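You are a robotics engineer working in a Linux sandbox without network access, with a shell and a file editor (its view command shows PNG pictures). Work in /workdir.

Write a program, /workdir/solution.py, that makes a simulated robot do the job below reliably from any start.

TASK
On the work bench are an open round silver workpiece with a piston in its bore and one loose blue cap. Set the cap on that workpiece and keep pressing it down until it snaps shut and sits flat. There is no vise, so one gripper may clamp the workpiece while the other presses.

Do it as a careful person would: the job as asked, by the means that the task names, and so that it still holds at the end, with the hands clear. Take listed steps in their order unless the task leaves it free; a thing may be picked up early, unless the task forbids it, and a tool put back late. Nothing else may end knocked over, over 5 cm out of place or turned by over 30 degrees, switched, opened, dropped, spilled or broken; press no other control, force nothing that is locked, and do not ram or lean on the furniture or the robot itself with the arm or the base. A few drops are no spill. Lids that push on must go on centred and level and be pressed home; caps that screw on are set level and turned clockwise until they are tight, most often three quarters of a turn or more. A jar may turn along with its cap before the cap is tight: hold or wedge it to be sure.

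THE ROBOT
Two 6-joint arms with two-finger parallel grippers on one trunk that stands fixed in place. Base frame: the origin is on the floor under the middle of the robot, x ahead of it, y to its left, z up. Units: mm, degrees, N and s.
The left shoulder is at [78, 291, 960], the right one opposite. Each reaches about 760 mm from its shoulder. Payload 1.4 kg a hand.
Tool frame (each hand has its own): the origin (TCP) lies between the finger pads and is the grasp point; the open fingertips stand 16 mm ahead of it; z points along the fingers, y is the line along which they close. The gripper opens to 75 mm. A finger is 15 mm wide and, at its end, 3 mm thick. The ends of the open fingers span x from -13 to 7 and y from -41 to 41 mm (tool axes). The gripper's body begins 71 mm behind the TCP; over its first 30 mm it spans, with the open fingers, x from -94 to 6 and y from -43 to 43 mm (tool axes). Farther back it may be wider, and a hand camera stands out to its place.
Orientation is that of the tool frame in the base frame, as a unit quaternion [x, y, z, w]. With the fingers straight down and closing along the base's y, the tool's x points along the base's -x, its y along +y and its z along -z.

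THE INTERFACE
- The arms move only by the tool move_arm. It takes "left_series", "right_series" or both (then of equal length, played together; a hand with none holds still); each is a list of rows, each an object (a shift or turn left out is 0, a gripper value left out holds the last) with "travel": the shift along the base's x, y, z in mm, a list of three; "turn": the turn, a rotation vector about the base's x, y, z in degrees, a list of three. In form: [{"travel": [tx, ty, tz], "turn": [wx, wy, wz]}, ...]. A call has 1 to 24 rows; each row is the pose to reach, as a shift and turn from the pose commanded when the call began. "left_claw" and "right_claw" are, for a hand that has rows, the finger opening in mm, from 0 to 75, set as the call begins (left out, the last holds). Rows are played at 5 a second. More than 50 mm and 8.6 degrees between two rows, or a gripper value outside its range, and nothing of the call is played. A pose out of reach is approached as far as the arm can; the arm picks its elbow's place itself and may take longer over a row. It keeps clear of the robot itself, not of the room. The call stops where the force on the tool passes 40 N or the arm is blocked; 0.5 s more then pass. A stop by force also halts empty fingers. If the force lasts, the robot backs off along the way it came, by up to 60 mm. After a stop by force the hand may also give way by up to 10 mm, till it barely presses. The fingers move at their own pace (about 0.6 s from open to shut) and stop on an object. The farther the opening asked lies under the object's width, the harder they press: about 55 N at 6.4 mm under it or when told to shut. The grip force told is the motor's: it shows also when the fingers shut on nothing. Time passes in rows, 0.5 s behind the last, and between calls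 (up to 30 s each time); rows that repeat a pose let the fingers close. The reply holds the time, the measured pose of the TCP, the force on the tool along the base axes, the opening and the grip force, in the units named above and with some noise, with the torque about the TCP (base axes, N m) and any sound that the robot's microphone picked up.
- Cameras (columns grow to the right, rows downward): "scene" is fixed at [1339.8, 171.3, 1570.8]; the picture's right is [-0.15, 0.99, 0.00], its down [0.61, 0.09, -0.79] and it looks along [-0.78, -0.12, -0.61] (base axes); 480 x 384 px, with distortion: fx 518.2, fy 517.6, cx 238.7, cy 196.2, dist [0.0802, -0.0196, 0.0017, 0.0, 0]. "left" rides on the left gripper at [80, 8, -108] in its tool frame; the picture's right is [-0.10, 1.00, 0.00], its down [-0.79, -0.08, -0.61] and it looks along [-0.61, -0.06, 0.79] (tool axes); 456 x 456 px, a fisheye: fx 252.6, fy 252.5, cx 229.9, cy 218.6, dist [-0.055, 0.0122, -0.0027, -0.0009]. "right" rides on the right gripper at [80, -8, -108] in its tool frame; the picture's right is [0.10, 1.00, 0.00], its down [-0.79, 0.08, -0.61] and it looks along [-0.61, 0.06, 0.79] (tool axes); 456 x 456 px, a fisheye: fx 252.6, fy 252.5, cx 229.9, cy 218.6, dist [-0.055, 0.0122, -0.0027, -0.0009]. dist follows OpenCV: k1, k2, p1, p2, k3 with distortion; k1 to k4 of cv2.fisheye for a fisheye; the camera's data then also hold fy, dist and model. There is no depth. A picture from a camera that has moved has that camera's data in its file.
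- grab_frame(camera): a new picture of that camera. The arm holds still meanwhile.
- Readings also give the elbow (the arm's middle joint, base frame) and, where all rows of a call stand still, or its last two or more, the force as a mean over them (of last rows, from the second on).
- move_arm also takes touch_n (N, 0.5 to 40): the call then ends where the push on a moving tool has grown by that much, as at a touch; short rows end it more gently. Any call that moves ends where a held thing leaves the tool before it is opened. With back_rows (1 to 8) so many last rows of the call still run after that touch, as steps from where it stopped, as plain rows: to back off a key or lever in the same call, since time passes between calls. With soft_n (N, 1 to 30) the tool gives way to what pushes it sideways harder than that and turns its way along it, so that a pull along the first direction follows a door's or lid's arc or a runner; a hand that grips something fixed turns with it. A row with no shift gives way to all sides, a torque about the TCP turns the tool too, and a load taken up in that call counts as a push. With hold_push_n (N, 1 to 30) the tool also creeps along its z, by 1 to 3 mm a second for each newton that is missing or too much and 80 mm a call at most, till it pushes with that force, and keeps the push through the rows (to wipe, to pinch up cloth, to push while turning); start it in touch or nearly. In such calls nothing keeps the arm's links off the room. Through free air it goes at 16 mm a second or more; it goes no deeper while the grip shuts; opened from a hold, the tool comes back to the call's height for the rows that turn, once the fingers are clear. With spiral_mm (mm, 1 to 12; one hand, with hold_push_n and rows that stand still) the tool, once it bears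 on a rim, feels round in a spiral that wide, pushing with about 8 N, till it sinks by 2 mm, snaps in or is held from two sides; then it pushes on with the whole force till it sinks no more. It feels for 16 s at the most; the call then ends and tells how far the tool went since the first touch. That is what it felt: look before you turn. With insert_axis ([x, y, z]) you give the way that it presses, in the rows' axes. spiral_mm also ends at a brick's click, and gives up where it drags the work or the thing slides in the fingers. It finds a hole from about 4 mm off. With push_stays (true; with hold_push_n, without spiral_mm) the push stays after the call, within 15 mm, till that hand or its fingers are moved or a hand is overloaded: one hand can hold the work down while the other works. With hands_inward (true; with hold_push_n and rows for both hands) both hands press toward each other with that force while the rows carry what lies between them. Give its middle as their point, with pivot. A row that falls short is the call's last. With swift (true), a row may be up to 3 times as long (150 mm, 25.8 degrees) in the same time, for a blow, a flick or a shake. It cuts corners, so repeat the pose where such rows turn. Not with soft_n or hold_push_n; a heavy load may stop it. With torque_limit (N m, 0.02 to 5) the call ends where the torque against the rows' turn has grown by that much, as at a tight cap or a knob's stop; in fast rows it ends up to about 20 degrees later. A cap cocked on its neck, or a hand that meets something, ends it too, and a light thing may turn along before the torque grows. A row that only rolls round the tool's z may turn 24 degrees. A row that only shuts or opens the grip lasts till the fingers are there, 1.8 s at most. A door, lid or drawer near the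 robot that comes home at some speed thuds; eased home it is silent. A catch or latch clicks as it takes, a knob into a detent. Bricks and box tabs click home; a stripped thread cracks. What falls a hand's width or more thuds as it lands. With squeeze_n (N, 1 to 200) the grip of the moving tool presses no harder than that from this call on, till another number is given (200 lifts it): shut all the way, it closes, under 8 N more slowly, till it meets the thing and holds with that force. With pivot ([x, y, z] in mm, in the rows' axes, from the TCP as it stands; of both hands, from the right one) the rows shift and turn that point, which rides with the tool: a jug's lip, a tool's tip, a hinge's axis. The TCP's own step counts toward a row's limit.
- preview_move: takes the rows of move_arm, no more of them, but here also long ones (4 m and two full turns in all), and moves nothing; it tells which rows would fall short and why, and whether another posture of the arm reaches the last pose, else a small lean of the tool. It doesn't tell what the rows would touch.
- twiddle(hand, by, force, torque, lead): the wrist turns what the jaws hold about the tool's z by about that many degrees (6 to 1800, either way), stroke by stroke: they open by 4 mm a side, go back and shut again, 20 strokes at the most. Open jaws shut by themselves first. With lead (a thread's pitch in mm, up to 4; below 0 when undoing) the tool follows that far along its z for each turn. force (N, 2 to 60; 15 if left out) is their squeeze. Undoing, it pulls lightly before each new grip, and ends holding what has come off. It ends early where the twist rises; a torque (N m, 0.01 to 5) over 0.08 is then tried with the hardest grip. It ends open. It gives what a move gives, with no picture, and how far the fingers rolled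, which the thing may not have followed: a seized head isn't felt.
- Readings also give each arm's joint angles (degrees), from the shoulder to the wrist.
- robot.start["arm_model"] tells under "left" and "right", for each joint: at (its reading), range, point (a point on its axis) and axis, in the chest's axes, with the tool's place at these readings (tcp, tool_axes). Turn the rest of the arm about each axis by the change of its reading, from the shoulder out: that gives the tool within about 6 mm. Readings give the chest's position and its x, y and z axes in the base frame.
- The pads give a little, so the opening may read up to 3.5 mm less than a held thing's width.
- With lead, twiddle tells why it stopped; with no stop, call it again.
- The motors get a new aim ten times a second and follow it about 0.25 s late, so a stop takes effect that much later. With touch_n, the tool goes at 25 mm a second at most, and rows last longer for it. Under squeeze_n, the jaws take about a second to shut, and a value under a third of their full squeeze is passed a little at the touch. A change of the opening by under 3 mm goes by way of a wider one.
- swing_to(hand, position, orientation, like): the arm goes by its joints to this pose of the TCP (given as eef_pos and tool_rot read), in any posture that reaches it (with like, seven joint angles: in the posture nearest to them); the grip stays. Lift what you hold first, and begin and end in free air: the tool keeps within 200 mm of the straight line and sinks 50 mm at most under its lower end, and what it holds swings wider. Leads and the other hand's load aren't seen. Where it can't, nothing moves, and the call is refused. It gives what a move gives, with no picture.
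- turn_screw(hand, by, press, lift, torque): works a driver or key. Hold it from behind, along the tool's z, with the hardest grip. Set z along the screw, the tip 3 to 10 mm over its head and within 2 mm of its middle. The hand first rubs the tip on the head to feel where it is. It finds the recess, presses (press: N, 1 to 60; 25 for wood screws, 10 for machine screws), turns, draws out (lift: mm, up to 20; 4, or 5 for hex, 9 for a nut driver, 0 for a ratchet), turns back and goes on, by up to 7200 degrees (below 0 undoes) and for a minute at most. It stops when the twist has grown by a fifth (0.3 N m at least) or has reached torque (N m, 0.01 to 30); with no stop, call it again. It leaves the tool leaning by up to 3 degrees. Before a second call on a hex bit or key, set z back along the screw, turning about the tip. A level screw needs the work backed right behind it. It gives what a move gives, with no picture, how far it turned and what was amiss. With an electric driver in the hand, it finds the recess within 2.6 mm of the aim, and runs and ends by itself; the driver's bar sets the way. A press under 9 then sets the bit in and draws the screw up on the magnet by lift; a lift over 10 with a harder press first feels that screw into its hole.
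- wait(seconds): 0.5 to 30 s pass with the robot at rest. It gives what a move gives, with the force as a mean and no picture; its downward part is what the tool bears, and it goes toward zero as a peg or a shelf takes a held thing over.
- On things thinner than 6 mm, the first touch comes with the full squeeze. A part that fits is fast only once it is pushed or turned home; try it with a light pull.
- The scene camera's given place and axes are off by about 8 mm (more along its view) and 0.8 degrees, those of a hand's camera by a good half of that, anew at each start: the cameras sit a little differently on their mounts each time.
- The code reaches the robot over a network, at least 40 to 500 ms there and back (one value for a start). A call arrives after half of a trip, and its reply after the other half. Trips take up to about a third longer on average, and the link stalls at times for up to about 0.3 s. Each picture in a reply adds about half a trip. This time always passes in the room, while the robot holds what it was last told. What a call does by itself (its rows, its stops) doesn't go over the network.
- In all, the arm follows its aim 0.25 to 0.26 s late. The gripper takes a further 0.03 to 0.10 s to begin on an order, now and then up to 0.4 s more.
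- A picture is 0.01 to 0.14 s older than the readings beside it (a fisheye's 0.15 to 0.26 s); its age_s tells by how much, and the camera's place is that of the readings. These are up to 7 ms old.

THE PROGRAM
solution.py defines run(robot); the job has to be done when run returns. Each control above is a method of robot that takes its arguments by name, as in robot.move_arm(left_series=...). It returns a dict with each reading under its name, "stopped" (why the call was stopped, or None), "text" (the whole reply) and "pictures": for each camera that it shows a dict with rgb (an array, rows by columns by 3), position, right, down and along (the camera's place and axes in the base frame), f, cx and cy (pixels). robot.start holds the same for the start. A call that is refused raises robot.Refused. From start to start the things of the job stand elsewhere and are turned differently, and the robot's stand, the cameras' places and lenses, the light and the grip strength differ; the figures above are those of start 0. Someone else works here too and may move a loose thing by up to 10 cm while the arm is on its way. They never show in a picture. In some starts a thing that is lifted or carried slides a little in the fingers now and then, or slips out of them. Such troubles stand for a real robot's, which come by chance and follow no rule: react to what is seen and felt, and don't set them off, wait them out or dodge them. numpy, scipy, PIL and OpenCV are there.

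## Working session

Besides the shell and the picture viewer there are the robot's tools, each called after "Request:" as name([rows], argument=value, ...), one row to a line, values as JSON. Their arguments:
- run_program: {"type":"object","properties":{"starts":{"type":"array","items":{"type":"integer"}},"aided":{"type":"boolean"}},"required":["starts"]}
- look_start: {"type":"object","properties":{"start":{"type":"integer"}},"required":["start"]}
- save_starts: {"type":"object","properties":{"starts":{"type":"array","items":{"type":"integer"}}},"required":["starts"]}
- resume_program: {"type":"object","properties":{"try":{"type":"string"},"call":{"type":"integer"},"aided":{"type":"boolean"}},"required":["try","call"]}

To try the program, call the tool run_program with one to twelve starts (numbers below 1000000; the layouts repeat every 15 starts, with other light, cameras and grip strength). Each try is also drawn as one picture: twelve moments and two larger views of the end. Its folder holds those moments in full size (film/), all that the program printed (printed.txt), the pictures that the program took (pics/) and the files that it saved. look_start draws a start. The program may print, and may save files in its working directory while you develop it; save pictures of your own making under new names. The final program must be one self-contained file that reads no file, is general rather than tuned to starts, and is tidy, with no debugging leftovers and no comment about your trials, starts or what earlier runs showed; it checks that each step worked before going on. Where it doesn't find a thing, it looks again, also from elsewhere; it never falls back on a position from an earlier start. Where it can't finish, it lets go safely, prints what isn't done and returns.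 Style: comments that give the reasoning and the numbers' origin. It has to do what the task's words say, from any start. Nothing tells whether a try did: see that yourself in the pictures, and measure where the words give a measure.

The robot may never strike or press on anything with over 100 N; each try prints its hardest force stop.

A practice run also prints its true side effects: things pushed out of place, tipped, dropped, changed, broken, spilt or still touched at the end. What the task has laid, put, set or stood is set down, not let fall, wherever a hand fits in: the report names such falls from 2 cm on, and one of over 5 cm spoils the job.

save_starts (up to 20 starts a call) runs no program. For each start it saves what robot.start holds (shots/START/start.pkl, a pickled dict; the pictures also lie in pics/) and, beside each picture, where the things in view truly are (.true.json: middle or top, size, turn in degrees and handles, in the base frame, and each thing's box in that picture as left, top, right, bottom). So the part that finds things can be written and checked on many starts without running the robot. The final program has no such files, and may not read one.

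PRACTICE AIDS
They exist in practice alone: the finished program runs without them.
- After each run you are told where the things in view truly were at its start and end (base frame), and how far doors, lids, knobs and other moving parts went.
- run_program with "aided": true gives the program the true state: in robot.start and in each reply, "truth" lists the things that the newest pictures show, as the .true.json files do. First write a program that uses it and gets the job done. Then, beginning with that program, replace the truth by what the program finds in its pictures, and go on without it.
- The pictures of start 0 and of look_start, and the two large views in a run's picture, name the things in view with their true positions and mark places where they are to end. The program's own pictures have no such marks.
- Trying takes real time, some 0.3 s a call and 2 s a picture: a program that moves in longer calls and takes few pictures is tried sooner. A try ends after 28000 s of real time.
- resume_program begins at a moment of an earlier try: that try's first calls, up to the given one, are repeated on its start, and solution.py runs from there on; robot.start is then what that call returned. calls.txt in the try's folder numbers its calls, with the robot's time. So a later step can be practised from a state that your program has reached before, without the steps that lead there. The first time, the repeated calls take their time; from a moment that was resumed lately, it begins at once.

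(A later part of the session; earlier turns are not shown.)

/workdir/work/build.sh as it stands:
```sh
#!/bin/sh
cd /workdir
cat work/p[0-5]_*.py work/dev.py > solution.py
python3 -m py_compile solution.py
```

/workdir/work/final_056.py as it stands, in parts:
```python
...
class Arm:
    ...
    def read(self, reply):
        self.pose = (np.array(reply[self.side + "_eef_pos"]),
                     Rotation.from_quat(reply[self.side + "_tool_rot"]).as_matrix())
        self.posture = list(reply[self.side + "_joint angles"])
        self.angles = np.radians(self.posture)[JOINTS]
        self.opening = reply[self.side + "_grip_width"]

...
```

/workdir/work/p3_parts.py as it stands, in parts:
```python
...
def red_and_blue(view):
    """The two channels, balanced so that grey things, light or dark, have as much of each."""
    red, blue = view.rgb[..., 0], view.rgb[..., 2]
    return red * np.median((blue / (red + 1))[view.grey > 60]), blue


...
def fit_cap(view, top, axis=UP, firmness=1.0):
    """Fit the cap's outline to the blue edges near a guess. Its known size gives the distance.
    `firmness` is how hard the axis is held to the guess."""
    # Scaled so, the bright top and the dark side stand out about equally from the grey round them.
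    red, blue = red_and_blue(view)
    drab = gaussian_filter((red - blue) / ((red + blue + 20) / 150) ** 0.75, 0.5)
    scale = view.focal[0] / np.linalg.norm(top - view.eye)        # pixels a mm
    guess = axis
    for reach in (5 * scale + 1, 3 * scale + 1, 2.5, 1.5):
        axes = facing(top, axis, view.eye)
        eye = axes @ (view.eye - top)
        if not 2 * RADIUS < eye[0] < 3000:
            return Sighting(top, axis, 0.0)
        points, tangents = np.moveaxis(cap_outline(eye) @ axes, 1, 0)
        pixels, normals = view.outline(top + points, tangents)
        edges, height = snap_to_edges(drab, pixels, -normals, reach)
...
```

```bash
cd /workdir && cat work/p4_work.py
```

```text
# The workpiece's edges, in its own axes: the rim, the bore, the groove round its side, its foot,
# its sides and the piston's pin. Each run of six points is judged as one stretch.
WORK_EDGES = np.concatenate([
    arc(19.9, 0.3, 0, 360, 48), arc(13.1, 0.0, -55, 55, 12), arc(12.4, 0.7, 55, 305, 24),
    arc(RADIUS, GROOVE, -75, 75, 18), arc(19.8, WORK_HEIGHT - 0.4, -75, 75, 18),
    flanks(RADIUS, 1.5, WORK_HEIGHT - 2.0, 150.0, 18), flanks(3.0, 1.5, 4.0, 150.0, 3)])


def edge_field(view):
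    """Silver on aluminium gives faint edges, now light, now dark. So only their direction is
    kept, as a complex number of twice its angle, scaled by the contrast round about. Coloured
    things are left out."""
    shade = np.log(view.grey + 20)
    slope = cv2.Sobel(shade, cv2.CV_32F, 1, 0) + 1j * cv2.Sobel(shade, cv2.CV_32F, 0, 1)
    power, lit = np.abs(slope) ** 2, view.grey > 60
    field = slope ** 2 / (gaussian_filter(power, 1.5) + 3 * np.percentile(power[lit], 40))
    hue = np.diff(np.log(view.rgb + 20), axis=2)
    coloured = np.linalg.norm(hue - np.median(hue[lit], 0), axis=2) > 0.35
    field[cv2.dilate(coloured.astype(np.uint8), np.ones((5, 5))) > 0] = 0
    return field


def work_match(view, field, tops, axis):
    """How well the field runs along the workpiece's edges, for each of these places. Plain
    stripes count for nothing, and one strong stretch can't make up for the others."""
    edges = WORK_EDGES @ facing(tops, axis, view.eye)[..., None, :, :]
    pixels, normals = view.outline(tops[..., None, :] + edges[..., 0, :], edges[..., 1, :])
    seen = sample(field, pixels)
    agreement = ((seen - seen.mean(-1, keepdims=True)) * (normals[..., 0] - 1j * normals[..., 1]) ** 2).real
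    return np.tanh(agreement.reshape(*tops.shape[:-1], -1, 6).mean(-1) / 0.5).mean(-1)


def sight_axes(view, place):
    """Axes (as rows) along the line of sight to a place, sideways, and upward in the picture."""
    ray = unit(place - view.eye)
    side = unit(np.cross(UP, ray))
    return np.array([ray, side, np.cross(ray, side)])


def hidden_share(view, hidden, tops):
    """How much of the edges of a workpiece at each of these places lies in the mask `hidden`."""
    edges = tops[..., None, :] + WORK_EDGES[:, 0] @ facing(tops, UP, view.eye)
    return sample(hidden, view.project(edges)).mean(-1)


def fit_work(view, field, guess, price):
    """Refine a guess of the workpiece's place; the function `price` tells what speaks against a place."""
    # Steps that move the outline by about a pixel: along the view, across it, and tipping.
    distance = np.linalg.norm(guess - view.eye)
    pixel = distance / view.focal[0]
    steps = pixel * sight_axes(view, guess) * [[distance / RADIUS], [1.0], [1.0]]
    tips = pixel / RADIUS * facing(guess, UP, view.eye)[:2]

    def cost(p, field):
        top, axis = guess + p[:3] @ steps, turn(p[3:] @ tips) @ UP
        return 0.05 * (p[3:] ** 2).sum() + price(top) - work_match(view, field, top, axis)

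    p = np.zeros(5)
    for blur in (1.5, 0.7):
        fit = minimize(cost, p, args=(gaussian_filter(field, blur),), method="Nelder-Mead",
                       options={"initial_simplex": p + blur * np.eye(6, 5), "xatol": 0.03, "fatol": 1e-4})
        p = fit.x
    return Sighting(guess + p[:3] @ steps, UP, -fit.fun)


def track_work(view, guess):
    """Measure the workpiece under the held cap, within some mm of a guess. With the rim hidden, the
    groove may pass for it. So what is hidden counts as a fair match, lest the fit slip out from
    under the cap, and straying from the guess has its price."""
    field, axes = edge_field(view), sight_axes(view, guess)
    hidden = gaussian_filter((field == 0).astype(float), 1.0)

    def price(tops):
        stray = (tops - guess) @ axes.T / [6.0, 8.0, 4.0]
        return 0.03 * (stray ** 2).sum(-1) - 0.4 * hidden_share(view, hidden, tops)

    grid = np.meshgrid(np.arange(-6, 7, 3), np.arange(-9, 10), np.arange(-6, 7))
    tops = guess + np.stack(grid, -1).reshape(-1, 3) @ axes
    scores = work_match(view, gaussian_filter(field, 1.2), tops, UP) - price(tops)
    return fit_work(view, field, tops[scores.argmax()], price)


def bench_share(view, known, spots, radii):
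    """For each spot, how much of these rings round it has the shade that the bench has round
    `known`. The floor is about half as bright; the median passes over the bench's slots."""
    def rings(middles, radii):
        return view.project(middles[..., None, :] + np.concatenate([arc(r, 0.0, 0, 360, 16)[:, 0] for r in radii]))

    shade = np.log(cv2.medianBlur(view.rgb.astype(np.uint8), 9) + 20.0)
    usual = np.median([sample(shade[..., i], rings(known, (40, 50))) for i in range(3)], axis=1)
    alike = np.pad((np.abs(shade - usual).max(2) < 0.3)[1:-1, 1:-1], 1)       # nothing outside the picture
    return sample(alike.astype(float), rings(spots, radii)).mean(-1)


def find_work(view, around, within, heights, allowed=None):
    """The best match at most `within` mm from a place, within `heights` mm of its height, and
    among the places that the function `allowed` lets pass."""
    field = edge_field(view)
    soft = gaussian_filter(field, 1.2)
    # Try every second pixel, at distances 7 % apart; beyond 450 mm too little of it shows.
    rays = view.rays(np.argwhere(view.grey[::2, ::2] > 30)[:, ::-1] * 2)
    distances = np.linalg.norm(around - view.eye) * 1.07 ** np.arange(-15, 16)
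    tops = (view.eye + rays[:, None] * distances[(distances > 80) & (distances < 450), None]).reshape(-1, 3)
    tops = tops[(np.linalg.norm((tops - around)[:, :2], axis=1) < within)
                & (np.abs(tops[:, 2] - around[2]) < heights + 0.035 * abs(view.eye[2] - around[2]))]
    if allowed and len(tops):
        tops = tops[allowed(tops)]
    if not len(tops):
        return Sighting(around, UP, 0.0)
    scores = np.concatenate([work_match(view, soft, part, UP) for part in np.array_split(tops, len(tops) // 2000 + 1)])
    found = []
    for _ in range(3):
        best = tops[scores.argmax()]
        # Its bore looks much like the whole of it farther off, so it is held to the height expected.
        found.append(fit_work(view, field, best, lambda top: 0.05 * ((top[2] - around[2]) / heights) ** 4))
        scores[np.linalg.norm(unit(tops - view.eye) - unit(best - view.eye), axis=1) * view.focal[0] < 6] = -1
    find_work.all = found  # DEV
    return max(found, key=lambda work: work.quality)


def gap_under(view, cap):
    """How high the cap's disc stands over the rim of a workpiece right under it, judged by the
    thin line of the groove; and how many times that line stands out from the plain side."""
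    gaps = np.arange(-3.0, 7.0, 0.1)
    ring = arc(RADIUS, DISC + GROOVE, -60, 60, 40)[:, 0] @ facing(cap.top, cap.axis, view.eye)
    shade = np.log(view.grey + 20)
    above, on, below = (sample(shade, view.project(cap.top + ring - (gaps[:, None, None] + step) * cap.axis))
                        for step in (-1.0, 0.0, 1.0))
    # The groove is dark in places and glints in others; glints must not outweigh the rest.
    line = np.sqrt(np.abs(on - (above + below) / 2)).mean(1)
    line = gaussian_filter(line, 3.0)
    return gaps[line.argmax()], line.max() / np.median(line)
```

```bash
cd /workdir && sed -n 1,300p work/p5_job.py
```

```text
# ---------------------------------------------------------------- the job

APEX = np.array([6.0, 0.0, 16.0])     # the lowest corner of the leaning fingertips (tool frame)
# The corner is aimed 6 mm below the disc's top (it sags 1 mm more as the fingers shut) and just
# past its middle, where the pads touch it. Less deep than GOOD_DEPTHS the hold is slight; deeper,
# the fingertips land on the rim before the cap is home.
GRIP_DEPTH, GRIP_PAST, GOOD_DEPTHS = 6.0, 0.5, (5.2, 8.4)
# Two openings, and how far aside each needs the workpiece: half of it, a finger, and the radius.
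OPEN, NARROW, ROOM, LEAST_ROOM = 66.0, 50.0, 62.0, 52.0
# The pads hold 0.6 N for each newton of squeeze. Only the fingers' corners touch the cap, so it is carried
# and pressed with the full grip (200 lifts the limit). Held loosely, it swivels under 3 N at its edge.
FULL, MODERATE, LOOSE = 200.0, 30.0, 9.0
# The hand leans outward to reach. Its camera hangs under it: at 52 degrees that clears the bench by
# 7 mm when the cap is taken, and at 61 degrees by as much when the cap lies on the workpiece.
# At less than 40 degrees the held cap hides the rim from the camera.
LEAST_LEAN, BENCH_LEAN, WORK_LEAN = 40.0, 52.0, 61.0
CLEARANCE = 17.0                 # over the rim in carrying: a cap that slips out then falls 42 mm
# Qualities of a fit. The cap scores about 1 and other blue things up to 0.8; the workpiece scores
# 0.55 to 0.8 and other edges up to 0.6. Less will do for a part that shows about where it was.
CAP_SURE, CAP_SEEN = 0.88, 0.7
WORK_SURE, WORK_SEEN, WORK_STILL_THERE = 0.65, 0.53, 0.4
NEARBY = 110.0                   # someone may move a part by 100 mm
# Along the line of sight the workpiece may seem 3 mm nearer or 4 mm farther than it is, but the bore
# takes the spigot from just 2 mm off. So the cap is landed to one side and drawn across the bore,
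# from and to these mm beyond its middle: outward, and at a second try inward.
SWEEPS = ((-7.5, 3.5), (3.5, -9.0))
PUSHES = (13.0, 18.0, 24.0)      # the snap takes under 10 N, and the workpiece stays put under 24
ATTEMPTS = 14                    # a handover uses up one, a cap that slips out two


class Unfinished(Exception):
    """The job can't be done."""


class Job:
    def __init__(self, robot):
        self.rig = Rig(robot)
        self.arm = self.rig.arms[0]      # the one at work
        self.cap = self.work = None      # the middles of their tops, as last seen standing
        self.tipped = False              # whether the loose cap leans on something
        self.held = None                 # the cap's top and axis in the tool frame
        self.bench_picture = None        # the bench round the cap, before it was taken
        self.landings = self.handovers = 0
        self.made_room = False           # whether the workpiece has been drawn aside

    # ---- looking

    def plausible(self, tops):
        """Whether parts there lie below the resting hands, and not far beyond the arms' 760 mm."""
        return np.any([(np.linalg.norm(tops - arm.foot, axis=-1) < 830) & (tops[..., 2] < arm.home[0][2] - 80)
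                       for arm in self.rig.arms], 0)

    def caps_in(self, view):
        """The caps that seem to lie flat. If none does, those that lean near its last place."""
        def near(cap):
            return np.linalg.norm(cap.top - self.cap) < NEARBY

        caps = [cap for cap in find_caps(view) if self.plausible(cap.top)]
        if self.cap is None:
            return [cap for cap in caps if cap.quality > CAP_SURE]
        return ([cap for cap in caps + [fit_cap(view, self.cap)]
                 if cap.quality > (CAP_SEEN if near(cap) else CAP_SURE) and abs(cap.top[2] - self.cap[2]) < 70]
                or [cap for cap in find_caps(view, TIPPED) if near(cap)])

    def seek_work(self, view, around, within, heights):
        """A wide search, kept to what stands on the bench and within reach."""
        def allowed(tops):
            on_bench = bench_share(view, around - UP * WORK_HEIGHT, tops - UP * WORK_HEIGHT, (30, 40)) > 0.45
            return on_bench & self.plausible(tops)

        return find_work(view, around, within, heights, allowed)

    def on_work(self, top):
        return np.linalg.norm(level(top - self.work)) < 1.5 * RADIUS

    def room(self, arm, top):
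        """How far aside the workpiece stands from the fingers that take a cap there, or from the
        camera that hangs 135 mm behind them."""
        ahead, way = arm.heading(top), self.work - top
        return abs(way @ np.cross(UP, ahead)) if -180 < way @ ahead < 28 else np.inf

    def survey(self):
        """Find both parts roughly, with the hands at their resting height: first round the place
        where the cap last showed, or straight ahead, then farther to the sides and nearer by."""
        rig = self.rig
        cap = None
        middle = np.array([rig.arms[0].span + 150, 0.0, 0.0]) if self.cap is None else self.cap
        for aside, nearer in ((100, 0), (70, 70), (190, 0), (160, 150), (300, 30), (420, 100)):
            aims = {}
            for arm in rig.arms:
                place = level(middle) + arm.outward * aside + UP * arm.home[0][2]
                place = place - arm.heading(place) * (110 + nearer)
                aims[arm] = arm.aim_for(place, arm.attitude(place, 22.0))
            rig.move(aims, claws={arm: 75.0 for arm in rig.arms})
            views = []
            for arm in rig.arms:
                picture = rig.picture(arm)
                arm.calibrate(picture)
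                views.append(arm.view(picture))
            # The nearer a thing, the better its measure.
            caps = [(found.quality / np.linalg.norm(found.top - view.eye), found.top)
                    for view in views for found in self.caps_in(view)]
            cap = max(caps, key=lambda pair: pair[0])[1] if caps else cap
            if cap is None:
                continue
            middle = cap
            works = [self.seek_work(view, cap + UP * (WORK_HEIGHT - CAP_HEIGHT), 400, 40) for view in views]
            work = max(works, key=lambda found: found.quality)
            dbg('survey', cap, [(w.top, round(float(w.quality), 2)) for w in works])  # DEV
            if work.quality > WORK_SEEN:
                self.cap, self.work = cap, work.top
                return
            if self.work is not None and np.linalg.norm(level(cap - self.work)) < 2.5 * RADIUS:
                self.cap = cap           # the cap hides the workpiece
                return
        raise Unfinished("the %s is nowhere to be seen" % ("cap" if cap is None else "workpiece"))

    def sight_work(self, view, within, heights):
        """Measure the workpiece near its last place, else as far off as someone may have moved it.
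        False if it doesn't show."""
        near = find_work(view, self.work, within, heights)
        far = near if near.quality > WORK_SURE else self.seek_work(view, self.work, NEARBY + 30, max(heights, 8))
        dbg('work', near.top, '%.2f' % near.quality, '' if far is near else (far.top, '%.2f' % far.quality))  # DEV
        work = far if far.quality > max(WORK_SEEN, near.quality + 0.08) else near
        if work.quality > WORK_STILL_THERE:
            self.work = work.top
        return work.quality > WORK_STILL_THERE

    def sight_both(self):
        """Measure the loose cap and, where it shows, the workpiece. Gives the picture."""
        arm = self.arm
        picture = self.rig.picture(arm)
        if arm.mount_agreement < 0.8:
            arm.calibrate(picture)
        view = arm.view(picture)
        caps = [cap for cap in self.caps_in(view) if np.linalg.norm(cap.top - self.cap) < 2 * NEARBY]
        if not caps:
            raise Lost("the cap is out of sight")
        cap = max(caps, key=lambda found: found.quality - np.linalg.norm(found.top - self.cap) / 500)
        self.cap, self.tipped = cap.top, tilt(cap.axis) > 22
        dbg('cap', self.cap, np.degrees(cap.axis[:2]), '%.2f' % cap.quality, 'skew', np.degrees(Rotation.from_matrix(arm.skew).as_rotvec()), dbg_true(arm, self.cap)[1])  # DEV
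        # On the bench the cap lies level, which shows the true vertical, and the workpiece's height.
        # From over 200 mm its outline is too coarse for the one and gives the other to 20 mm.
        close = np.linalg.norm(cap.top - view.eye) < 200
        if close:
            arm.least_reserve = 3.0
        if not self.tipped:
            if cap.quality > CAP_SURE and upside_down(view, cap):
                raise Unfinished("the cap lies upside down")
            if self.on_work(cap.top):
                self.work[2] = cap.top[2] - CAP_HEIGHT
                return picture
            if close:
                self.cap = arm.level_by(cap)
                view = arm.view(picture)
            self.work[2] = self.cap[2] + WORK_HEIGHT - CAP_HEIGHT
        if view.eye[2] - self.work[2] > 40:
            self.sight_work(view, 60, 5 if close and not self.tipped else 20)
        return picture

    def sight_held(self):
        """Measure how the cap lies in the fingers now, for it may have slid. Gives the view."""
        arm = self.arm
        view = arm.view(self.rig.picture(arm))
        top = arm.tcp + arm.hand @ self.held[0]
        cap = fit_cap(view, top, arm.hand @ self.held[1], 0.3)
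        if cap.quality < CAP_SEEN:
            cap = max([cap] + [fit_cap(view, found.top, found.axis, 0.1) for found in find_caps(view)
                               if np.linalg.norm(found.top - top) < 25], key=lambda found: found.quality)
        # The pads give, so the opening reads up to 3.5 mm under the cap's width.
        if not 2 * RADIUS - 5 < arm.opening < 2 * RADIUS + 3 or cap.quality < 0.5:
            self.cap, self.held = top, None
            raise Setback("the cap is not in the fingers")
        self.held = (cap.top - arm.tcp) @ arm.hand, cap.axis @ arm.hand
        dbg('held', self.held[0], np.degrees(cap.axis[:2]), '%.2f' % cap.quality, 'depth %.1f' % self.grip_depth())  # DEV
        return view

    def held_cap(self):
        return Sighting(self.arm.tcp + self.arm.hand @ self.held[0], self.arm.hand @ self.held[1], 1.0)

    def grip_depth(self):
        return (self.held[0] - APEX) @ self.held[1]

    # ---- leaning

    def lean_at(self, corner):
        """The lean that gets the fingers' corner there. A nearly straight elbow steers badly,
        so it is kept bent as long as that takes no more than a moderate lean."""
        needed, easy = (self.arm.lean_for(corner, APEX, reserve) for reserve in (5.0, 25.0))
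        return max(needed, min(easy, BENCH_LEAN), LEAST_LEAN)

    def lean_to_place(self):
        """The lean needed where the cap is drawn farthest over the workpiece."""
        beyond = self.arm.heading(self.work) * (GRIP_PAST + SWEEPS[0][1])
        return self.lean_at(self.work + beyond + UP * (DISC - GRIP_DEPTH))

    def choose_hand(self):
        """The hand that needs to stretch least for both parts, if it gets to the cap at all.
        The cap lies lower, which costs as much as 25 mm more distance."""
        arms = self.rig.arms
        best = min(arms, key=lambda arm: max(arm.distance(self.cap) + 25, arm.distance(self.work)))
        if best.lean_for(self.cap - UP * GRIP_DEPTH, APEX, 4.0) <= BENCH_LEAN + 2:
            return best
        return min(arms, key=lambda arm: arm.distance(self.cap))

    def better_left_to_other(self):
        """Whether to hand the cap over by way of the bench; less readily once that has been tried."""
        return (self.lean_to_place() > WORK_LEAN + 2 * self.handovers - 1
                and self.rig.other(self.arm).distance(self.work) < self.arm.distance(self.work) - 25)

    def holding_pose(self, top, least_lean, most_lean):
        """TCP and attitude that bring the held cap's top to `top`, as level as the lean allows."""
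        level_lean = np.degrees(np.arctan2(-self.held[1][0], -self.held[1][2]))
        attitude = self.arm.attitude(top, min(max(level_lean, least_lean), most_lean))
        return top - attitude @ self.held[0], attitude

    def over_work(self, height, beyond, aside=0.0):
        """The pose with the spigot that high over the rim, and the cap that far beyond the
        workpiece's middle and to its left."""
        arm, ahead = self.arm, self.arm.heading(self.work)
        least = arm.lean_for(self.work + ahead * SWEEPS[0][1] + UP * DISC, self.held[0], 4.0)
        top = self.work + ahead * beyond + UP * (CAP_HEIGHT + height)
        top = arm.foot + turn(UP * aside / arm.distance(top)) @ (top - arm.foot)
        return self.holding_pose(top, max(least, LEAST_LEAN - 12), np.clip(least, WORK_LEAN, WORK_LEAN + 2))

    def off_work(self):
        """How far the held cap is beyond the workpiece's middle, to its left, and over its rim."""
        ahead = self.arm.heading(self.work)
        return np.array([ahead, np.cross(UP, ahead), UP]) @ (self.held_cap().top - self.work - UP * CAP_HEIGHT)

    def badly_held(self):
        """Whether the cap has slid too far in the fingers to be set on."""
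        axis = self.over_work(0.0, 0.0)[1] @ self.held[1]
        return not GOOD_DEPTHS[0] - 1.7 < self.grip_depth() < GOOD_DEPTHS[1] + 0.9 or tilt(axis) > 16

    # ---- the steps

    def pick(self):
        """Take the cap by its sides, at the lean that it will be set on with, and lift it.
        If the workpiece is in the way, make room instead."""
        rig, arm = self.rig, self.arm
        place = self.cap + UP * 120 - arm.heading(self.cap) * 60      # from here the bench all round shows
        rig.move({arm: arm.aim_for(place, arm.attitude(place, 32.0))}, claws={arm: OPEN})
        self.bench_picture = self.sight_both()
        heights = [48.0, 20.0]           # a fresh look from each of these
        for _ in range(10):
            corner = self.cap + arm.heading(self.cap) * GRIP_PAST - UP * GRIP_DEPTH
            least = arm.lean_for(corner, APEX, 4.0)
            wanted = max(self.lean_at(corner), 0.0 if self.better_left_to_other() else self.lean_to_place())
            room = np.inf if self.on_work(self.cap) else self.room(arm, self.cap)
            dbg('lean least %.1f wanted %.1f to place %.1f' % (least, wanted, self.lean_to_place()))  # DEV
            if len(heights) < 2:
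                if least > WORK_LEAN + 5:
                    raise Setback("the cap lies out of reach")
                leaning = self.tipped and np.linalg.norm(self.cap - self.work) < 3 * RADIUS
                if (room < LEAST_ROOM or leaning) and not self.made_room:
                    return self.make_room()
                if self.tipped:
                    raise Unfinished("the cap has fallen on its edge")
            # More lean than BENCH_LEAN serves only if the reach demands it; it is then a far cap
            # near the bench's front edge, beyond which the camera hangs free.
            most = WORK_LEAN if self.on_work(self.cap) else BENCH_LEAN
            attitude = arm.attitude(corner, min(max(least, min(wanted, most)), WORK_LEAN + 2))
            grip, opening = corner - attitude @ APEX, NARROW if room < ROOM else OPEN
            if heights:
                rig.go(arm, grip + UP * heights.pop(0), attitude, row_mm=15.0, claws={arm: opening})
            elif self.grasp(grip, attitude, opening):
                return self.lift_clear()
            before = self.cap
            self.sight_both()
            if np.linalg.norm(level(self.cap - before)) > 20 and len(heights) < 1:     # moved: rise, then follow
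                rig.go(arm, level(arm.tcp) + UP * (grip[2] + 60), attitude, (8.0, 6.0))
                heights = [60.0, 20.0]
        raise Setback("the fingers get no good hold of the cap")

    def make_room(self):
        """Hook the shut fingertips into the bore and draw the workpiece aside, once, and by well under
        the 50 mm that it may move. A cap that leans on it then comes down flat."""
        rig, arm = self.rig, self.arm
        way = np.cross(UP, arm.heading(self.cap))
        way = way * np.copysign(1.0, way @ (self.work - self.cap))
        attitude = arm.attitude(self.work, min(self.lean_at(self.work), WORK_LEAN))
        # The gap between the piston's pin and the bore's wall lies 7 mm out and is 5 mm deep.
        hook = way * 7.0 - attitude @ APEX
        high = self.work + hook + UP * 45.0          # the arm may sag by 20 mm as it crosses over
        rig.go(arm, level(arm.tcp) + UP * high[2], attitude, (8.0, 6.0), row_mm=10.0)
        rig.move({arm: arm.aim}, claws={arm: 0.0}, rest=3, squeeze_n=MODERATE)
        for height in (45.0, 20.0):
            rig.go(arm, self.work + hook + UP * height, attitude, row_mm=8.0)
            self.sight_work(arm.view(rig.picture(arm)), 30, 6)
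        rig.go(arm, self.work + hook + UP * 12.0, attitude, (1.5, 3.0), row_mm=5.0)
        rig.lower(arm, self.work + hook - UP * 8.0)
        dbg('shove from', arm.tcp - self.work - hook, 'way', way)  # DEV
        self.made_room = True
        rig.nudge(arm, way * 42.0, free=False)        # the workpiece follows by about 35 mm
        dbg('shove to', arm.tcp - self.work - hook)  # DEV
        self.rise()
```

```bash
cd /workdir && sed -n 301,600p work/p5_job.py; cat work/dev.py; cat work/sum.sh work/show.sh; cat work/t73.py; cat work/t72.py
```

```text
    def grasp(self, grip, attitude, opening):
        """Shut the fingers on the cap, and tighten them. If the arm has crept meanwhile, open them again."""
        rig, arm = self.rig, self.arm
        rig.go(arm, grip + UP * max(0.0, min(8.0, arm.tcp[2] - grip[2])), attitude, (1.0, 3.5), row_mm=5.0)
        rig.go(arm, grip, attitude, (1.5, 1.6), row_mm=3.0)
        dbg('grip miss', arm.tcp - grip)  # DEV
        # An aim left below the tool would let it creep on down.
        slack = UP * np.clip(arm.tcp[2] - arm.aim[0][2] - 2.0, 0.0, 6.0)
        self.held = (self.cap - arm.tcp) @ arm.hand * [1, 0, 1], UP @ arm.hand
        rig.nudge(arm, slack, claws={arm: 0.0}, rest=6, squeeze_n=MODERATE)
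        dbg('sag', arm.tcp - grip)  # DEV
        self.sight_held()
        if GOOD_DEPTHS[0] < self.grip_depth() < GOOD_DEPTHS[1]:
            self.squeeze(FULL)
            return True
        self.held = None
        rig.move({arm: arm.aim}, claws={arm: opening}, rest=3)
        return False

    def squeeze(self, newtons):
        self.rig.move({self.arm: self.arm.aim}, claws={self.arm: 0.0}, rest=4, squeeze_n=newtons)

    def lift_clear(self):
        """Bring the held cap straight up to the height at which it is carried."""
        arm = self.arm
        self.rig.go(arm, arm.tcp + UP * (CLEARANCE - self.off_work()[2]), arm.hand, (7.0, 4.0), row_mm=8.0)

    def look_from_beside(self, beyond):
        """Stop beside the workpiece, where it shows whole, and measure it. Gives the view, or None if
        it has been moved. On its way the arm may sag by more than the clearance; in a swing it doesn't."""
        rig, arm = self.rig, self.arm
        aside = self.off_work()[1]
        pose = self.over_work(CLEARANCE, beyond, np.copysign(62.0, aside if abs(aside) > 20 else arm.outward[1]))
        if abs(aside) < 45:
            rig.swing(arm, pose[0])
        rig.go(arm, *pose, (4.0, 3.0))
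        view, before = self.sight_held(), self.work
        if not self.sight_work(view, 40, 12):
            raise Lost("the workpiece is out of sight")
        return view if np.linalg.norm(self.work - before) < 30 else None

    def align(self, beyond):
        """Bring the held cap just over its landing place, by pictures that show both parts.
        False if the other hand had better go on, or if the cap must be taken anew."""
        def noise(view):     # a picture gives the place to 0.4 mm across its line of sight and 3 mm along it
            ray = unit(self.work - view.eye)
            return 0.4 ** 2 * np.eye(3) + 3.0 ** 2 * np.outer(ray, ray)

        rig, arm = self.rig, self.arm
        spread = None                    # the covariance of the workpiece's place
        for look in range(14):
            if self.better_left_to_other() or self.badly_held():
                return False
            if spread is None:
                view = self.look_from_beside(beyond)
                spread = noise(view) if view else None
                continue
            before = arm.tcp
            if abs(self.off_work()[1]) > 25:
                rig.swing(arm, self.work)
                rig.go(arm, *self.over_work(CLEARANCE - 4, beyond), (3.0, 4.0), row_mm=5.0)
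            else:
                rig.go(arm, *self.over_work(6.5, beyond), (0.7, 2.5), row_mm=3.0)
            view = self.sight_held()
            work = track_work(view, self.work)
            dbg('work', work.top, '%.2f' % work.quality)  # DEV
            if work.quality < WORK_STILL_THERE:
                spread = None
                self.lift_clear()
                continue
            # Earlier pictures still count, less by the joints' play and 3 % of the way that the hand has gone.
            spread = spread + (0.7 + 0.03 * np.linalg.norm(arm.tcp - before)) ** 2 * np.eye(3)
            gain = spread @ np.linalg.inv(spread + noise(view))
            self.work, spread = self.work + gain @ (work.top - self.work), spread - gain @ spread
            dbg_offset(self, arm)  # DEV
            # The joints' play may keep the last millimetre from closing; the bore forgives it.
            if (np.abs(self.off_work() - [beyond, 0.0, 5.5]) < [2.2, 0.7 + 0.1 * look, 4.5]).all():
                return True
        raise Setback("the cap does not come to rest over the workpiece")

    def land(self):
        """Set the cap on the rim. If the reach has made it hang askew, let it swivel until it lies flat."""
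        rig, arm = self.rig, self.arm
        askew = tilt(self.held_cap().axis) > 3.0
        if askew:
            self.squeeze(LOOSE)
        # The tool trails a sinking aim by up to 9 mm.
        rig.move({arm: (arm.tcp - UP * (self.off_work()[2] + 9.0), arm.aim[1])}, row_mm=3.0, free=False)
        # Friction leaves 2 of these 3 N. Under much more, the cap would drag the workpiece along.
        rig.bear(arm, 3.0)
        if askew:
            self.squeeze(FULL)
            self.sight_held()
        dbg_state(self, arm, 'landed')  # DEV

    def draw(self, first, last):
        """Draw the cap across the bore, until the spigot drops in."""
        rig, arm = self.rig, self.arm
        ahead, way = arm.heading(self.work), np.sign(last - first)
        for _ in range(18):
            beyond, aside, height = self.off_work()
            if height < -10:
                raise Lost("there is no workpiece under the cap")
            if rig.snapped or way * (beyond - last) > -0.5:
                break
            # Friction eats the push as the arm stretches, so an outward step also goes down a little.
            step = 1.5 * way * ahead - 0.4 * aside * np.cross(UP, ahead) - 0.8 * (way > 0) * UP
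            rig.nudge(arm, step)
            dbg_state(self, arm, ' draw', False)  # DEV
            if height < 1.0 and height - self.off_work()[2] > 1.4:        # it drops by 2 mm
                break
        dbg_state(self, arm, 'drawn')  # DEV

    def press(self):
        """Press, harder each time, until the snap was heard and the picture shows no gap."""
        rig, arm = self.rig, self.arm
        for push in PUSHES:
            rig.stroke(arm, push)
            view = self.sight_held()
            cap = self.held_cap()
            gap = gap_under(view, cap)[0]
            dbg_state(self, arm, 'pressed %d %s gap %.1f tilt %.1f' % (push, rig.snapped, gap, tilt(cap.axis)))  # DEV
            if rig.snapped and gap < 0.7:
                return
            # Loose in the bore the cap lies level, 1 mm up. Else it is on the rim: don't force it.
            if not rig.snapped and (tilt(cap.axis) > 4.5 or abs(gap - 1.2) > 1.2):
                break
        if not rig.snapped:
            raise Setback("the cap has missed the bore")

    def let_go(self):
        """Take any push off, open the fingers and rise clear."""
        rig, arm = self.rig, self.arm
        rig.bear(arm, 0.5)
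        rig.move({arm: arm.aim}, claws={arm: OPEN}, rest=4)
        if self.held is not None:
            self.cap, self.held = self.held_cap().top, None
        self.rise()

    def rise(self):
        self.rig.move({self.arm: self.arm.aim_for(self.arm.tcp + UP * 60, self.arm.hand)}, row_mm=10.0)

    def bare_spot(self, taker):
        """A place for the cap that this hand reaches, 50 mm from the bench's edge and anything on it,
        and with a finger's room beside the workpiece: near where it lay, or nearest to the other hand."""
        arm = self.arm
        source = level(self.cap) + UP * (self.work[2] - WORK_HEIGHT)
        steps = np.arange(-160.0, 161.0, 8.0)
        spots = source + np.array([[x, y, 0.0] for x in steps for y in steps])
        bare = bench_share(arm.view(self.bench_picture), source, spots, (15, 32, 50)) > 0.97
        spots = [spot for spot in spots[bare & (np.linalg.norm(level(spots - self.work), axis=1) > 80)]
                 if min(self.room(arm, spot), self.room(taker, spot)) > ROOM + 13
                 and arm.reserve(spot, arm.attitude(spot, BENCH_LEAN - 3)) > 5]
        pull = 0.0 if taker is arm else 5.0
        return min(spots or [source], key=lambda spot: np.linalg.norm(spot - source) + pull * taker.distance(spot))

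    def put_down(self, taker):
        """Set the cap on the bench, for that hand to take it up again."""
        rig, arm = self.rig, self.arm
        self.lift_clear()
        spot = self.bare_spot(taker)
        dbg('spot', spot)  # DEV
        if taker is not arm:
            # So far the workpiece was seen from afar and may be 25 mm off; from near the spot it shows better.
            rig.swing(arm, spot)
            self.sight_work(self.sight_held(), 40, 12)
            spot = self.bare_spot(taker)
            dbg('respot', spot)  # DEV
        rig.swing(arm, spot)
        top = spot + UP * CAP_HEIGHT
        least = arm.lean_for(top, self.held[0], 4.0)
        rig.go(arm, *self.holding_pose(top + UP * 32.0, least, BENCH_LEAN), (6.0, 9.0))
        rig.lower(arm, self.holding_pose(top - UP * 8.0, least, BENCH_LEAN)[0])
        self.let_go()

    def park(self, arm):
        if np.linalg.norm(arm.tcp - arm.home[0]) > 40:
            self.rig.move({arm: arm.home}, claws={arm: 75.0})

    # ---- the whole

    def recover(self, setback):
        """Get the hand clear after a setback, with the cap if it still has it; seek what is lost."""
        dbg('!! setback', setback)  # DEV
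        if self.held is not None:
            self.rig.bear(self.arm, 0.0)
            self.sight_held()
            self.lift_clear()
        else:
            self.let_go()
        self.rig.anchor(self.arm)
        if isinstance(setback, Lost):
            if self.held is not None:
                self.put_down(self.arm)
            self.survey()

    def set_on(self):
        """One go at the job, from wherever the cap is."""
        if self.held is None:
            self.arm = self.choose_hand()
            self.park(self.rig.other(self.arm))
            self.pick()
            if self.held is None:
                return
        first, last = SWEEPS[self.landings % 2]
        if self.align(first):
            self.landings += 1
            self.land()
            self.draw(first, last)
            self.press()
        elif self.better_left_to_other():
            self.put_down(self.rig.other(self.arm))
            self.handovers += 1
        else:
            self.put_down(self.arm)

    def persist(self):
        """Go at it until the cap has snapped shut, mending what goes wrong on the way."""
        self.survey()
        setback = None
        for _ in range(ATTEMPTS):
            try:
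                if setback:
                    self.recover(setback)
                setback = None
                self.set_on()
            except Setback as trouble:
                setback = trouble
            if self.rig.snapped:
                return
        raise Unfinished(setback or "the cap could not be brought to the workpiece")

    def sits_flat(self):
        """Look at the cap once it is let go: it must lie level and right on the rim."""
        view = self.arm.view(self.rig.picture(self.arm))
        cap = max(find_caps(view) + [fit_cap(view, self.cap, UP, 0.5)],
                  key=lambda found: found.quality - np.linalg.norm(found.top - self.cap) / 100)
        dbg('final', cap.top, np.degrees(cap.axis[:2]), '%.2f gap %.1f %.2f' % (cap.quality, *gap_under(view, cap)), dbg_true(self.arm, self.cap)[1])  # DEV
        return cap.quality > CAP_SEEN and tilt(cap.axis) < 5.0 and gap_under(view, cap)[0] < 1.0

    def withdraw(self):
        """Leave the cap on the bench if it is still held loose. Let go, rise, and take the hands back."""
        steps = [self.let_go] + [lambda arm=arm: self.park(arm) for arm in self.rig.arms]
        if self.held is not None and not self.rig.snapped:
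            steps.insert(0, lambda: self.put_down(self.arm))
        for step in steps:
            try:
                step()
            except Setback as trouble:
                print("While withdrawing: %s." % trouble)


def run(robot):
    job = Job(robot)
    try:
        job.persist()
        job.let_go()
        if job.sits_flat():
            print("Done: the cap has snapped shut and sits flat.")
        else:
            print("The cap was heard to snap shut, but the picture does not confirm that it sits flat.")
    except (Unfinished, Setback) as reason:
        print("Not done: %s." % reason)
    finally:
        dbg_save()  # DEV
        job.withdraw()

import pickle
np.set_printoptions(precision=1,suppress=True,linewidth=170)
LOG=[]; DBG=open('dbg.txt','w')
def dbg(*a): print(*a,file=DBG,flush=True)
def dbg_move(rig,aims,reply):
    extra=[l[:200] for l in reply['text'].split('\n') if not l.startswith(('left_','right_','chest','t:','left joints','right joints','stops so far'))]
    for a,aim in aims.items():
        g=pose_gap(aim[-1],a.pose)
        dbg('  t %.1f'%reply['t'],a.side[0],'at',a.pose[0],'err',g[:3],np.degrees(g[3:]),'F',a.force,'w',a.opening,'q3 %.0f'%np.degrees(a.angles[2]))
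    if extra or reply['stopped']: dbg('!!',reply['stopped'] or '',extra)
def truth(T,name):
    L=[np.array(t['centre'],float) for t in T if t['name']==name and t['centre'][1]>-380 and t['centre'][0]<880]
    return L[0] if L else None
def dbg_pic(rig,name,reply):
    import traceback
    LOG.append(dict(tag='/'.join(f.name for f in traceback.extract_stack()[-4:-2]),name=name,pic=reply['pictures'][name],truth=[t for t in reply.get('truth',[]) if t['name'] in('cap','capped workpiece')],
        arms={a.side:dict(camera=a.camera,mount=a.mount,skew=a.skew,opening=a.opening) for a in rig.arms}))
    DBG.write('[pic %d] '%(len(LOG)-1))
def dbg_true(arm,place):
    T=LOG[-1]['truth']; c,w=truth(T,'cap'),truth(T,'capped workpiece'); h=arm.heading(place); B=np.array([h,np.cross(UP,h),UP])
    if c is None or w is None: return B,'-'
    return B,'TRUE %s tilt %s W %s'%(B@(c-w-UP*19),[t['tilt'] for t in T if t['name']=='cap'][0],w[:2])
def dbg_offset(job,arm):
    B,t=dbg_true(arm,job.work); dbg('offset',B@(arm.tcp+arm.hand@job.held[0]-job.work-UP*13),t)
def dbg_state(job,arm,tag,look=True):
    t=''
    if look and LOG[-1]['truth']:
        if not tag.startswith('pressed'): keep=arm.pose; job.rig.picture(arm); arm.pose=keep
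        t=dbg_true(arm,job.work)[1]
    dbg(tag,job.off_work() if job.held else '','Fz',arm.force[2],t)
def dbg_save(): pickle.dump(LOG,open('log.pkl','wb'))
#!/bin/sh
cd /workdir
for d in runs/$1*; do echo "== $(basename $d)  grips $(grep -c '^grip miss' $d/dbg.txt) landings $(grep -c 'landed' $d/dbg.txt) relay $(grep -c '^spot' $d/dbg.txt) presses $(grep -c '^pressed' $d/dbg.txt) | $(grep -o 'final.*' $d/dbg.txt | cut -d']' -f2- | cut -c1-70)"; grep -v '^  t' $d/dbg.txt | grep -E '!!|shove|gave up' | grep -v "heard: snap" | cut -c1-150; done
#!/bin/sh
# show.sh RUNPREFIX [pattern]
for d in /workdir/runs/$1*; do echo "== $(basename $d)"; grep -v '^  t' $d/dbg.txt | grep -E "${2:-.}" | cut -c1-170 | head -${3:-60}; tail -4 $d/printed.txt | cut -c1-200; done
import pickle, sys, glob, re, numpy as np
from multiprocessing import Pool
src=open('work/final_056.py').read()
old='drab = gaussian_filter((red - blue) / ((red + blue + 20) / 150) ** 0.75, 0.5)'
assert old in src
V={'old':src}
for c in (0,8,20): V['clip%d'%c]=src.replace(old,'drab = gaussian_filter(np.minimum((red - blue) / ((red + blue + 20) / 150) ** 0.75, %d), 0.5)'%c)
M={}
for k,s in V.items(): M[k]={}; exec(s,M[k])
def one(d):
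    out=[]
    try: LOG=pickle.load(open(d+'/log.pkl','rb'))
    except Exception: return out
    for i,e in enumerate(LOG):
        if e['name']=='scene': continue
        row={}
        for k,m in M.items():
            v=m['View'](e['pic']); caps=[c for c in m['find_caps'](v) if np.linalg.norm(c.top-v.eye)<260]
            if not caps: continue
            c=max(caps,key=lambda c:c.quality); c=m['fit_cap'](v,c.top,c.axis,0.3)
            row[k]=(c.top,c.axis,c.quality,v.eye)
        out.append((d,i,e['tag'],row))
    return out
if __name__=='__main__':
    ds=sorted(glob.glob('runs/06[345]_*'))
    with Pool(4) as p: R=sum(p.map(one,ds),[])
    pickle.dump(R,open('work/clip.pkl','wb'))
    for k in M:
        q=np.array([r[3][k][2] if k in r[3] else 0 for r in R if r[3]])
        print(k,len(q),'mean q %.3f'%q.mean(),'<0.85: %d'%(q<0.85).sum(),'<0.75: %d'%(q<0.75).sum(),'<0.5: %d'%(q<0.5).sum())
        if k!='old':
            D=np.array([np.r_[np.linalg.norm(r[3][k][0]-r[3][k][3])-np.linalg.norm(r[3]['old'][0]-r[3][k][3]),r[3][k][0][2]-r[3]['old'][0][2],np.degrees(np.linalg.norm(r[3][k][1]-r[3]['old'][1]))] for r in R if k in r[3] and 'old' in r[3] and r[3]['old'][2]>0.9])
            print('   vs old where old is good: dist, z, axis: mean',D.mean(0).round(2),'sd',D.std(0).round(2),'max',np.abs(D).max(0).round(1))
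import pickle, sys, numpy as np
from PIL import Image, ImageDraw
exec(open('work/final_056.py').read())
np.set_printoptions(precision=1,suppress=True)
LOG=pickle.load(open(sys.argv[1]+'/log.pkl','rb')); idx=[int(a) for a in sys.argv[2:]]
W=Image.new('RGB',(450*3,450*((len(idx)+2)//3)))
for k,i in enumerate(idx):
    e=LOG[i]; v=View(e['pic']); caps=[c for c in find_caps(v) if np.linalg.norm(c.top-v.eye)<200]
    im=Image.fromarray((255*(e['pic']['rgb']/255.)**.7).astype(np.uint8))
    box=(155,120,305,270); s=3; im=im.crop(box).resize((450,450),Image.BICUBIC); d=ImageDraw.Draw(im)
    for c in caps:
        c=fit_cap(v,c.top,c.axis,0.3)
        ax=facing(c.top,c.axis,v.eye); pts=c.top+(cap_outline(ax@(v.eye-c.top))@ax)[:,0]
        for p in v.project(pts):
            x,y=(p+0.5-box[:2])*s; d.ellipse([x-1,y-1,x+1,y+1],fill='red')
        print(i,c.top,np.degrees(c.axis[:2]),round(c.quality,2),'eye over top',round((v.eye-c.top)@c.axis,1))
    im=im.rotate(180); ImageDraw.Draw(im).text((3,3),str(i),fill='yellow'); W.paste(im,((k%3)*450,(k//3)*450))
W.save('work/a.png')
```

```bash
cd /workdir && python - <<'E'
p='work/p3_parts.py'; s=open(p).read()
old='''    # Scaled so, the bright top and the dark side stand out about equally from the grey round them.
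    red, blue = red_and_blue(view)
    drab = gaussian_filter((red - blue) / ((red + blue + 20) / 150) ** 0.75, 0.5)
'''
new='''    # Scaled so, the bright top and the dark side stand out about equally from the grey round them.
    # The limit keeps a yellow or red thing behind the cap from making a stronger edge than the cap's own.
    red, blue = red_and_blue(view)
    drab = gaussian_filter(np.minimum((red - blue) / ((red + blue + 20) / 150) ** 0.75, 20.0), 0.5)
'''
assert old in s
open(p,'w').write(s.replace(old,new))
E
sh work/build.sh && sed 's#work/final_056.py#work/cur.py#' work/t72.py > work/t74.py && cat work/p[0-5]_*.py | grep -v '# DEV' > work/cur.py && python work/t74.py runs/065_start13 4 5 6 7 8 9
```

```text
4 [670.3 -82.6 782.7] [2.6 2.8] 1.0 eye over top 37.9
5 [672.2 -80.8 783.3] [2.3 2.5] 0.94 eye over top 20.9
6 [673.3 -80.1 783.1] [2.3 2.4] 1.0 eye over top 21.1
7 [673.4 -79.4 783.3] [2.1 2.6] 0.89 eye over top 18.3
8 [673.4 -79.4 783. ] [2.2 2.6] 1.0 eye over top 18.1
9 [670.8 -79.  782. ] [3.3 2.2] 0.86 eye over top -0.6
```

View /workdir/work/a.png

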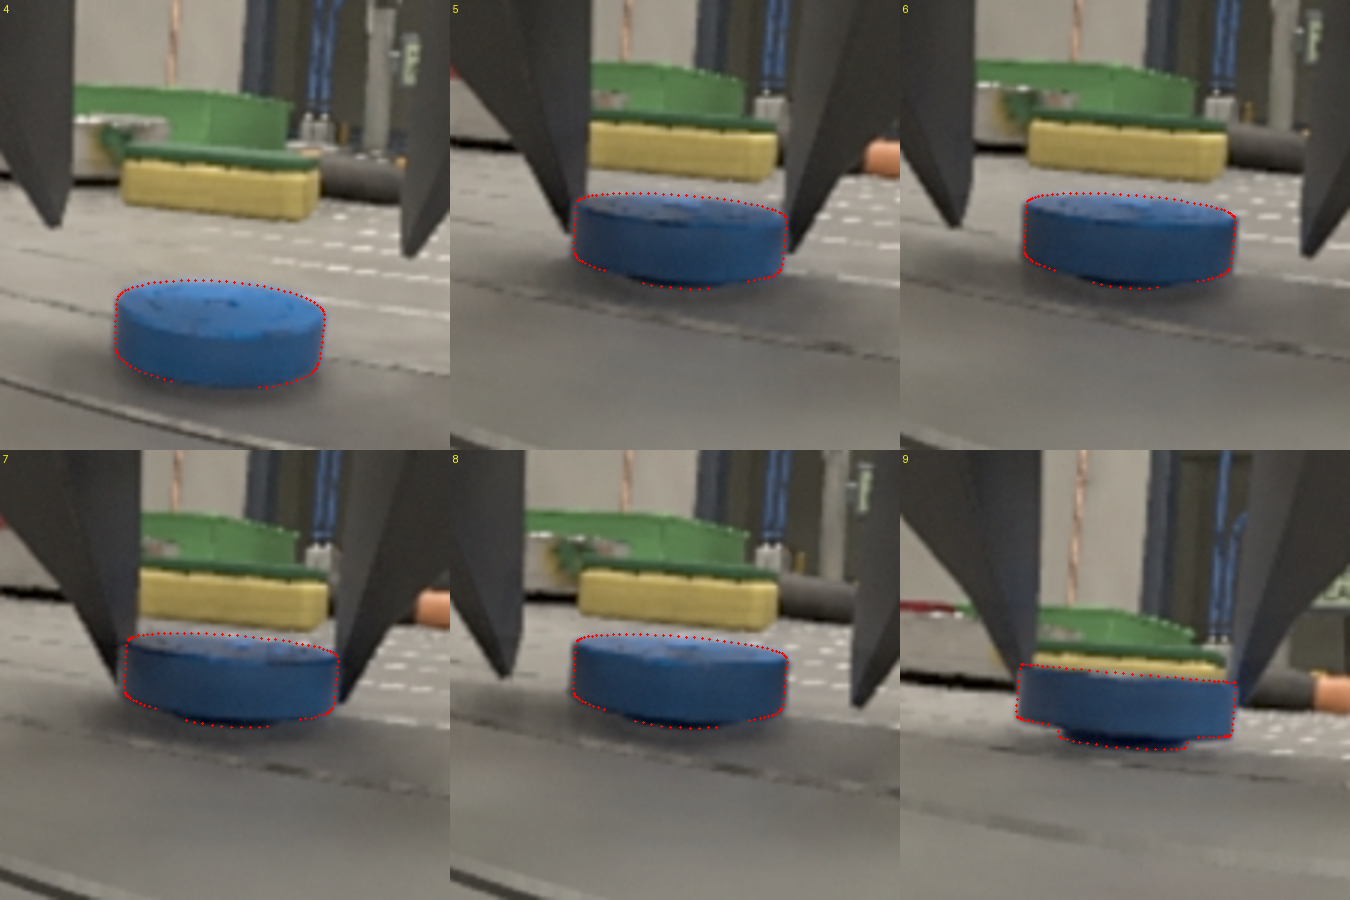

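Request:
run_program(starts=[13,127,232,237,211,210,0,7], aided=true)

```text
start 13: the program ran to its end; ended at 205 s after 113 calls; force stops 0; side effects: none; picture: runs/066_start13/film.png
truly, at the start (base frame, mm): capped workpiece middle [683.0, 50.0, 797.0], turned -90.0 degrees; cap middle [660.0, -80.0, 791.0], turned -90.0 degrees; fitted piston middle [683.0, 50.0, 800.0], turned -170.0 degrees
truly, at the end (base frame, mm): capped workpiece middle [681.0, 49.0, 797.0], turned -90.0 degrees; cap middle [681.0, 49.0, 813.0], turned -75.0 degrees
truly, parts that move: kitchen scale tare button slides from 0 (shut) to 2 (open) mm: -0 at the start, -0 to -0 on the way, -0 at the end
Done: the cap has snapped shut and sits flat.

start 127: the program ran to its end; ended at 139 s after 72 calls; force stops 0; side effects: none; picture: runs/066_start127/film.png
truly, at the start (base frame, mm): capped workpiece middle [621.0, 50.0, 797.0], turned -90.0 degrees; fitted piston middle [621.0, 50.0, 800.0], turned -170.0 degrees; cap middle [660.0, -80.0, 791.0], turned -90.0 degrees
truly, at the end (base frame, mm): capped workpiece middle [617.0, 47.0, 797.0], turned -90.0 degrees; cap middle [617.0, 47.0, 813.0], turned -78.0 degrees; fitted piston middle [617.0, 47.0, 800.0], turned -169.0 degrees
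truly, parts that move: kitchen scale tare button slides from 0 (shut) to 2 (open) mm: -0 at the start, -0 to -0 on the way, -0 at the end
Done: the cap has snapped shut and sits flat.

start 232: the program ran to its end; ended at 136 s after 85 calls; force stops 0; side effects: none; picture: runs/066_start232/film.png
truly, at the start (base frame, mm): capped workpiece middle [621.0, 50.0, 797.0], turned -90.0 degrees; cap middle [660.0, -80.0, 791.0], turned -90.0 degrees; fitted piston middle [621.0, 50.0, 800.0], turned -170.0 degrees
truly, at the end (base frame, mm): capped workpiece middle [619.0, 49.0, 797.0], turned -90.0 degrees; cap middle [619.0, 49.0, 813.0], turned -78.0 degrees; fitted piston middle [619.0, 49.0, 800.0], turned -169.0 degrees
truly, parts that move: kitchen scale tare button slides from 0 (shut) to 2 (open) mm: -0 at the start, -0 to -0 on the way, -0 at the end
Done: the cap has snapped shut and sits flat.

start 237: the program ran to its end; ended at 141 s after 68 calls; force stops 0; side effects: none; picture: runs/066_start237/film.png
truly, at the start (base frame, mm): capped workpiece middle [600.0, 89.0, 797.0], turned -90.0 degrees; cap middle [610.0, -80.0, 791.0], turned -90.0 degrees; fitted piston middle [600.0, 89.0, 800.0], turned -170.0 degrees
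truly, at the end (base frame, mm): capped workpiece middle [596.0, 88.0, 797.0], turned -89.0 degrees; cap middle [596.0, 88.0, 813.0], turned -76.0 degrees; fitted piston middle [595.0, 88.0, 800.0], turned -167.0 degrees
truly, parts that move: measure button slides from 0 (shut) to 4 (open) mm: -0 at the start, -0 to -0 on the way, -0 at the end; kitchen scale tare button slides from 0 (shut) to 2 (open) mm: -0 at the start, -0 to -0 on the way, -0 at the end
Done: the cap has snapped shut and sits flat.

start 211: the program ran to its end; ended at 254 s after 142 calls; force stops 0; side effects: none; picture: runs/066_start211/film.png
truly, at the start (base frame, mm): capped workpiece middle [700.0, 78.0, 797.0], turned -90.0 degrees
truly, at the end (base frame, mm): capped workpiece middle [698.0, 79.0, 797.0], turned -90.0 degrees; cap middle [698.0, 79.0, 813.0], turned -73.0 degrees
Done: the cap has snapped shut and sits flat.

start 210: the program ran to its end; ended at 184 s after 106 calls; force stops 0; side effects: none; picture: runs/066_start210/film.png
truly, at the start (base frame, mm): capped workpiece middle [656.0, 100.0, 797.0], turned -90.0 degrees; fitted piston middle [656.0, 100.0, 800.0], turned -170.0 degrees
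truly, at the end (base frame, mm): capped workpiece middle [652.0, 100.0, 797.0], turned -90.0 degrees; cap middle [652.0, 100.0, 813.0], turned -76.0 degrees
truly, parts that move: kitchen scale tare button slides from 0 (shut) to 2 (open) mm: -0 at the start, -0 to -0 on the way, -0 at the end
Done: the cap has snapped shut and sits flat.

start 0: the program ran to its end; ended at 152 s after 85 calls; force stops 0; side effects: none; picture: runs/066_start0/film.png
truly, at the start (base frame, mm): capped workpiece middle [656.0, 100.0, 797.0], turned -90.0 degrees; fitted piston middle [656.0, 100.0, 800.0], turned -170.0 degrees
truly, at the end (base frame, mm): capped workpiece middle [658.0, 102.0, 797.0], turned -90.0 degrees; cap middle [658.0, 102.0, 813.0], turned -79.0 degrees; fitted piston middle [658.0, 103.0, 800.0], turned -169.0 degrees
truly, parts that move: kitchen scale tare button slides from 0 (shut) to 2 (open) mm: -0 at the start, -0 to -0 on the way, -0 at the end
Done: the cap has snapped shut and sits flat.

start 7: the program ran to its end; ended at 116 s after 63 calls; force stops 0; side effects: none; picture: runs/066_start7/film.png
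truly, at the start (base frame, mm): capped workpiece middle [621.0, 50.0, 797.0], turned -90.0 degrees; fitted piston middle [621.0, 50.0, 800.0], turned -170.0 degrees; cap middle [660.0, -80.0, 791.0], turned -90.0 degrees
truly, at the end (base frame, mm): capped workpiece middle [619.0, 49.0, 797.0], turned -90.0 degrees; cap middle [619.0, 49.0, 813.0], turned -78.0 degrees; fitted piston middle [619.0, 49.0, 800.0], turned -168.0 degrees
truly, parts that move: kitchen scale tare button slides from 0 (shut) to 2 (open) mm: -0 at the start, -0 to -0 on the way, -0 at the end
Done: the cap has snapped shut and sits flat.
```

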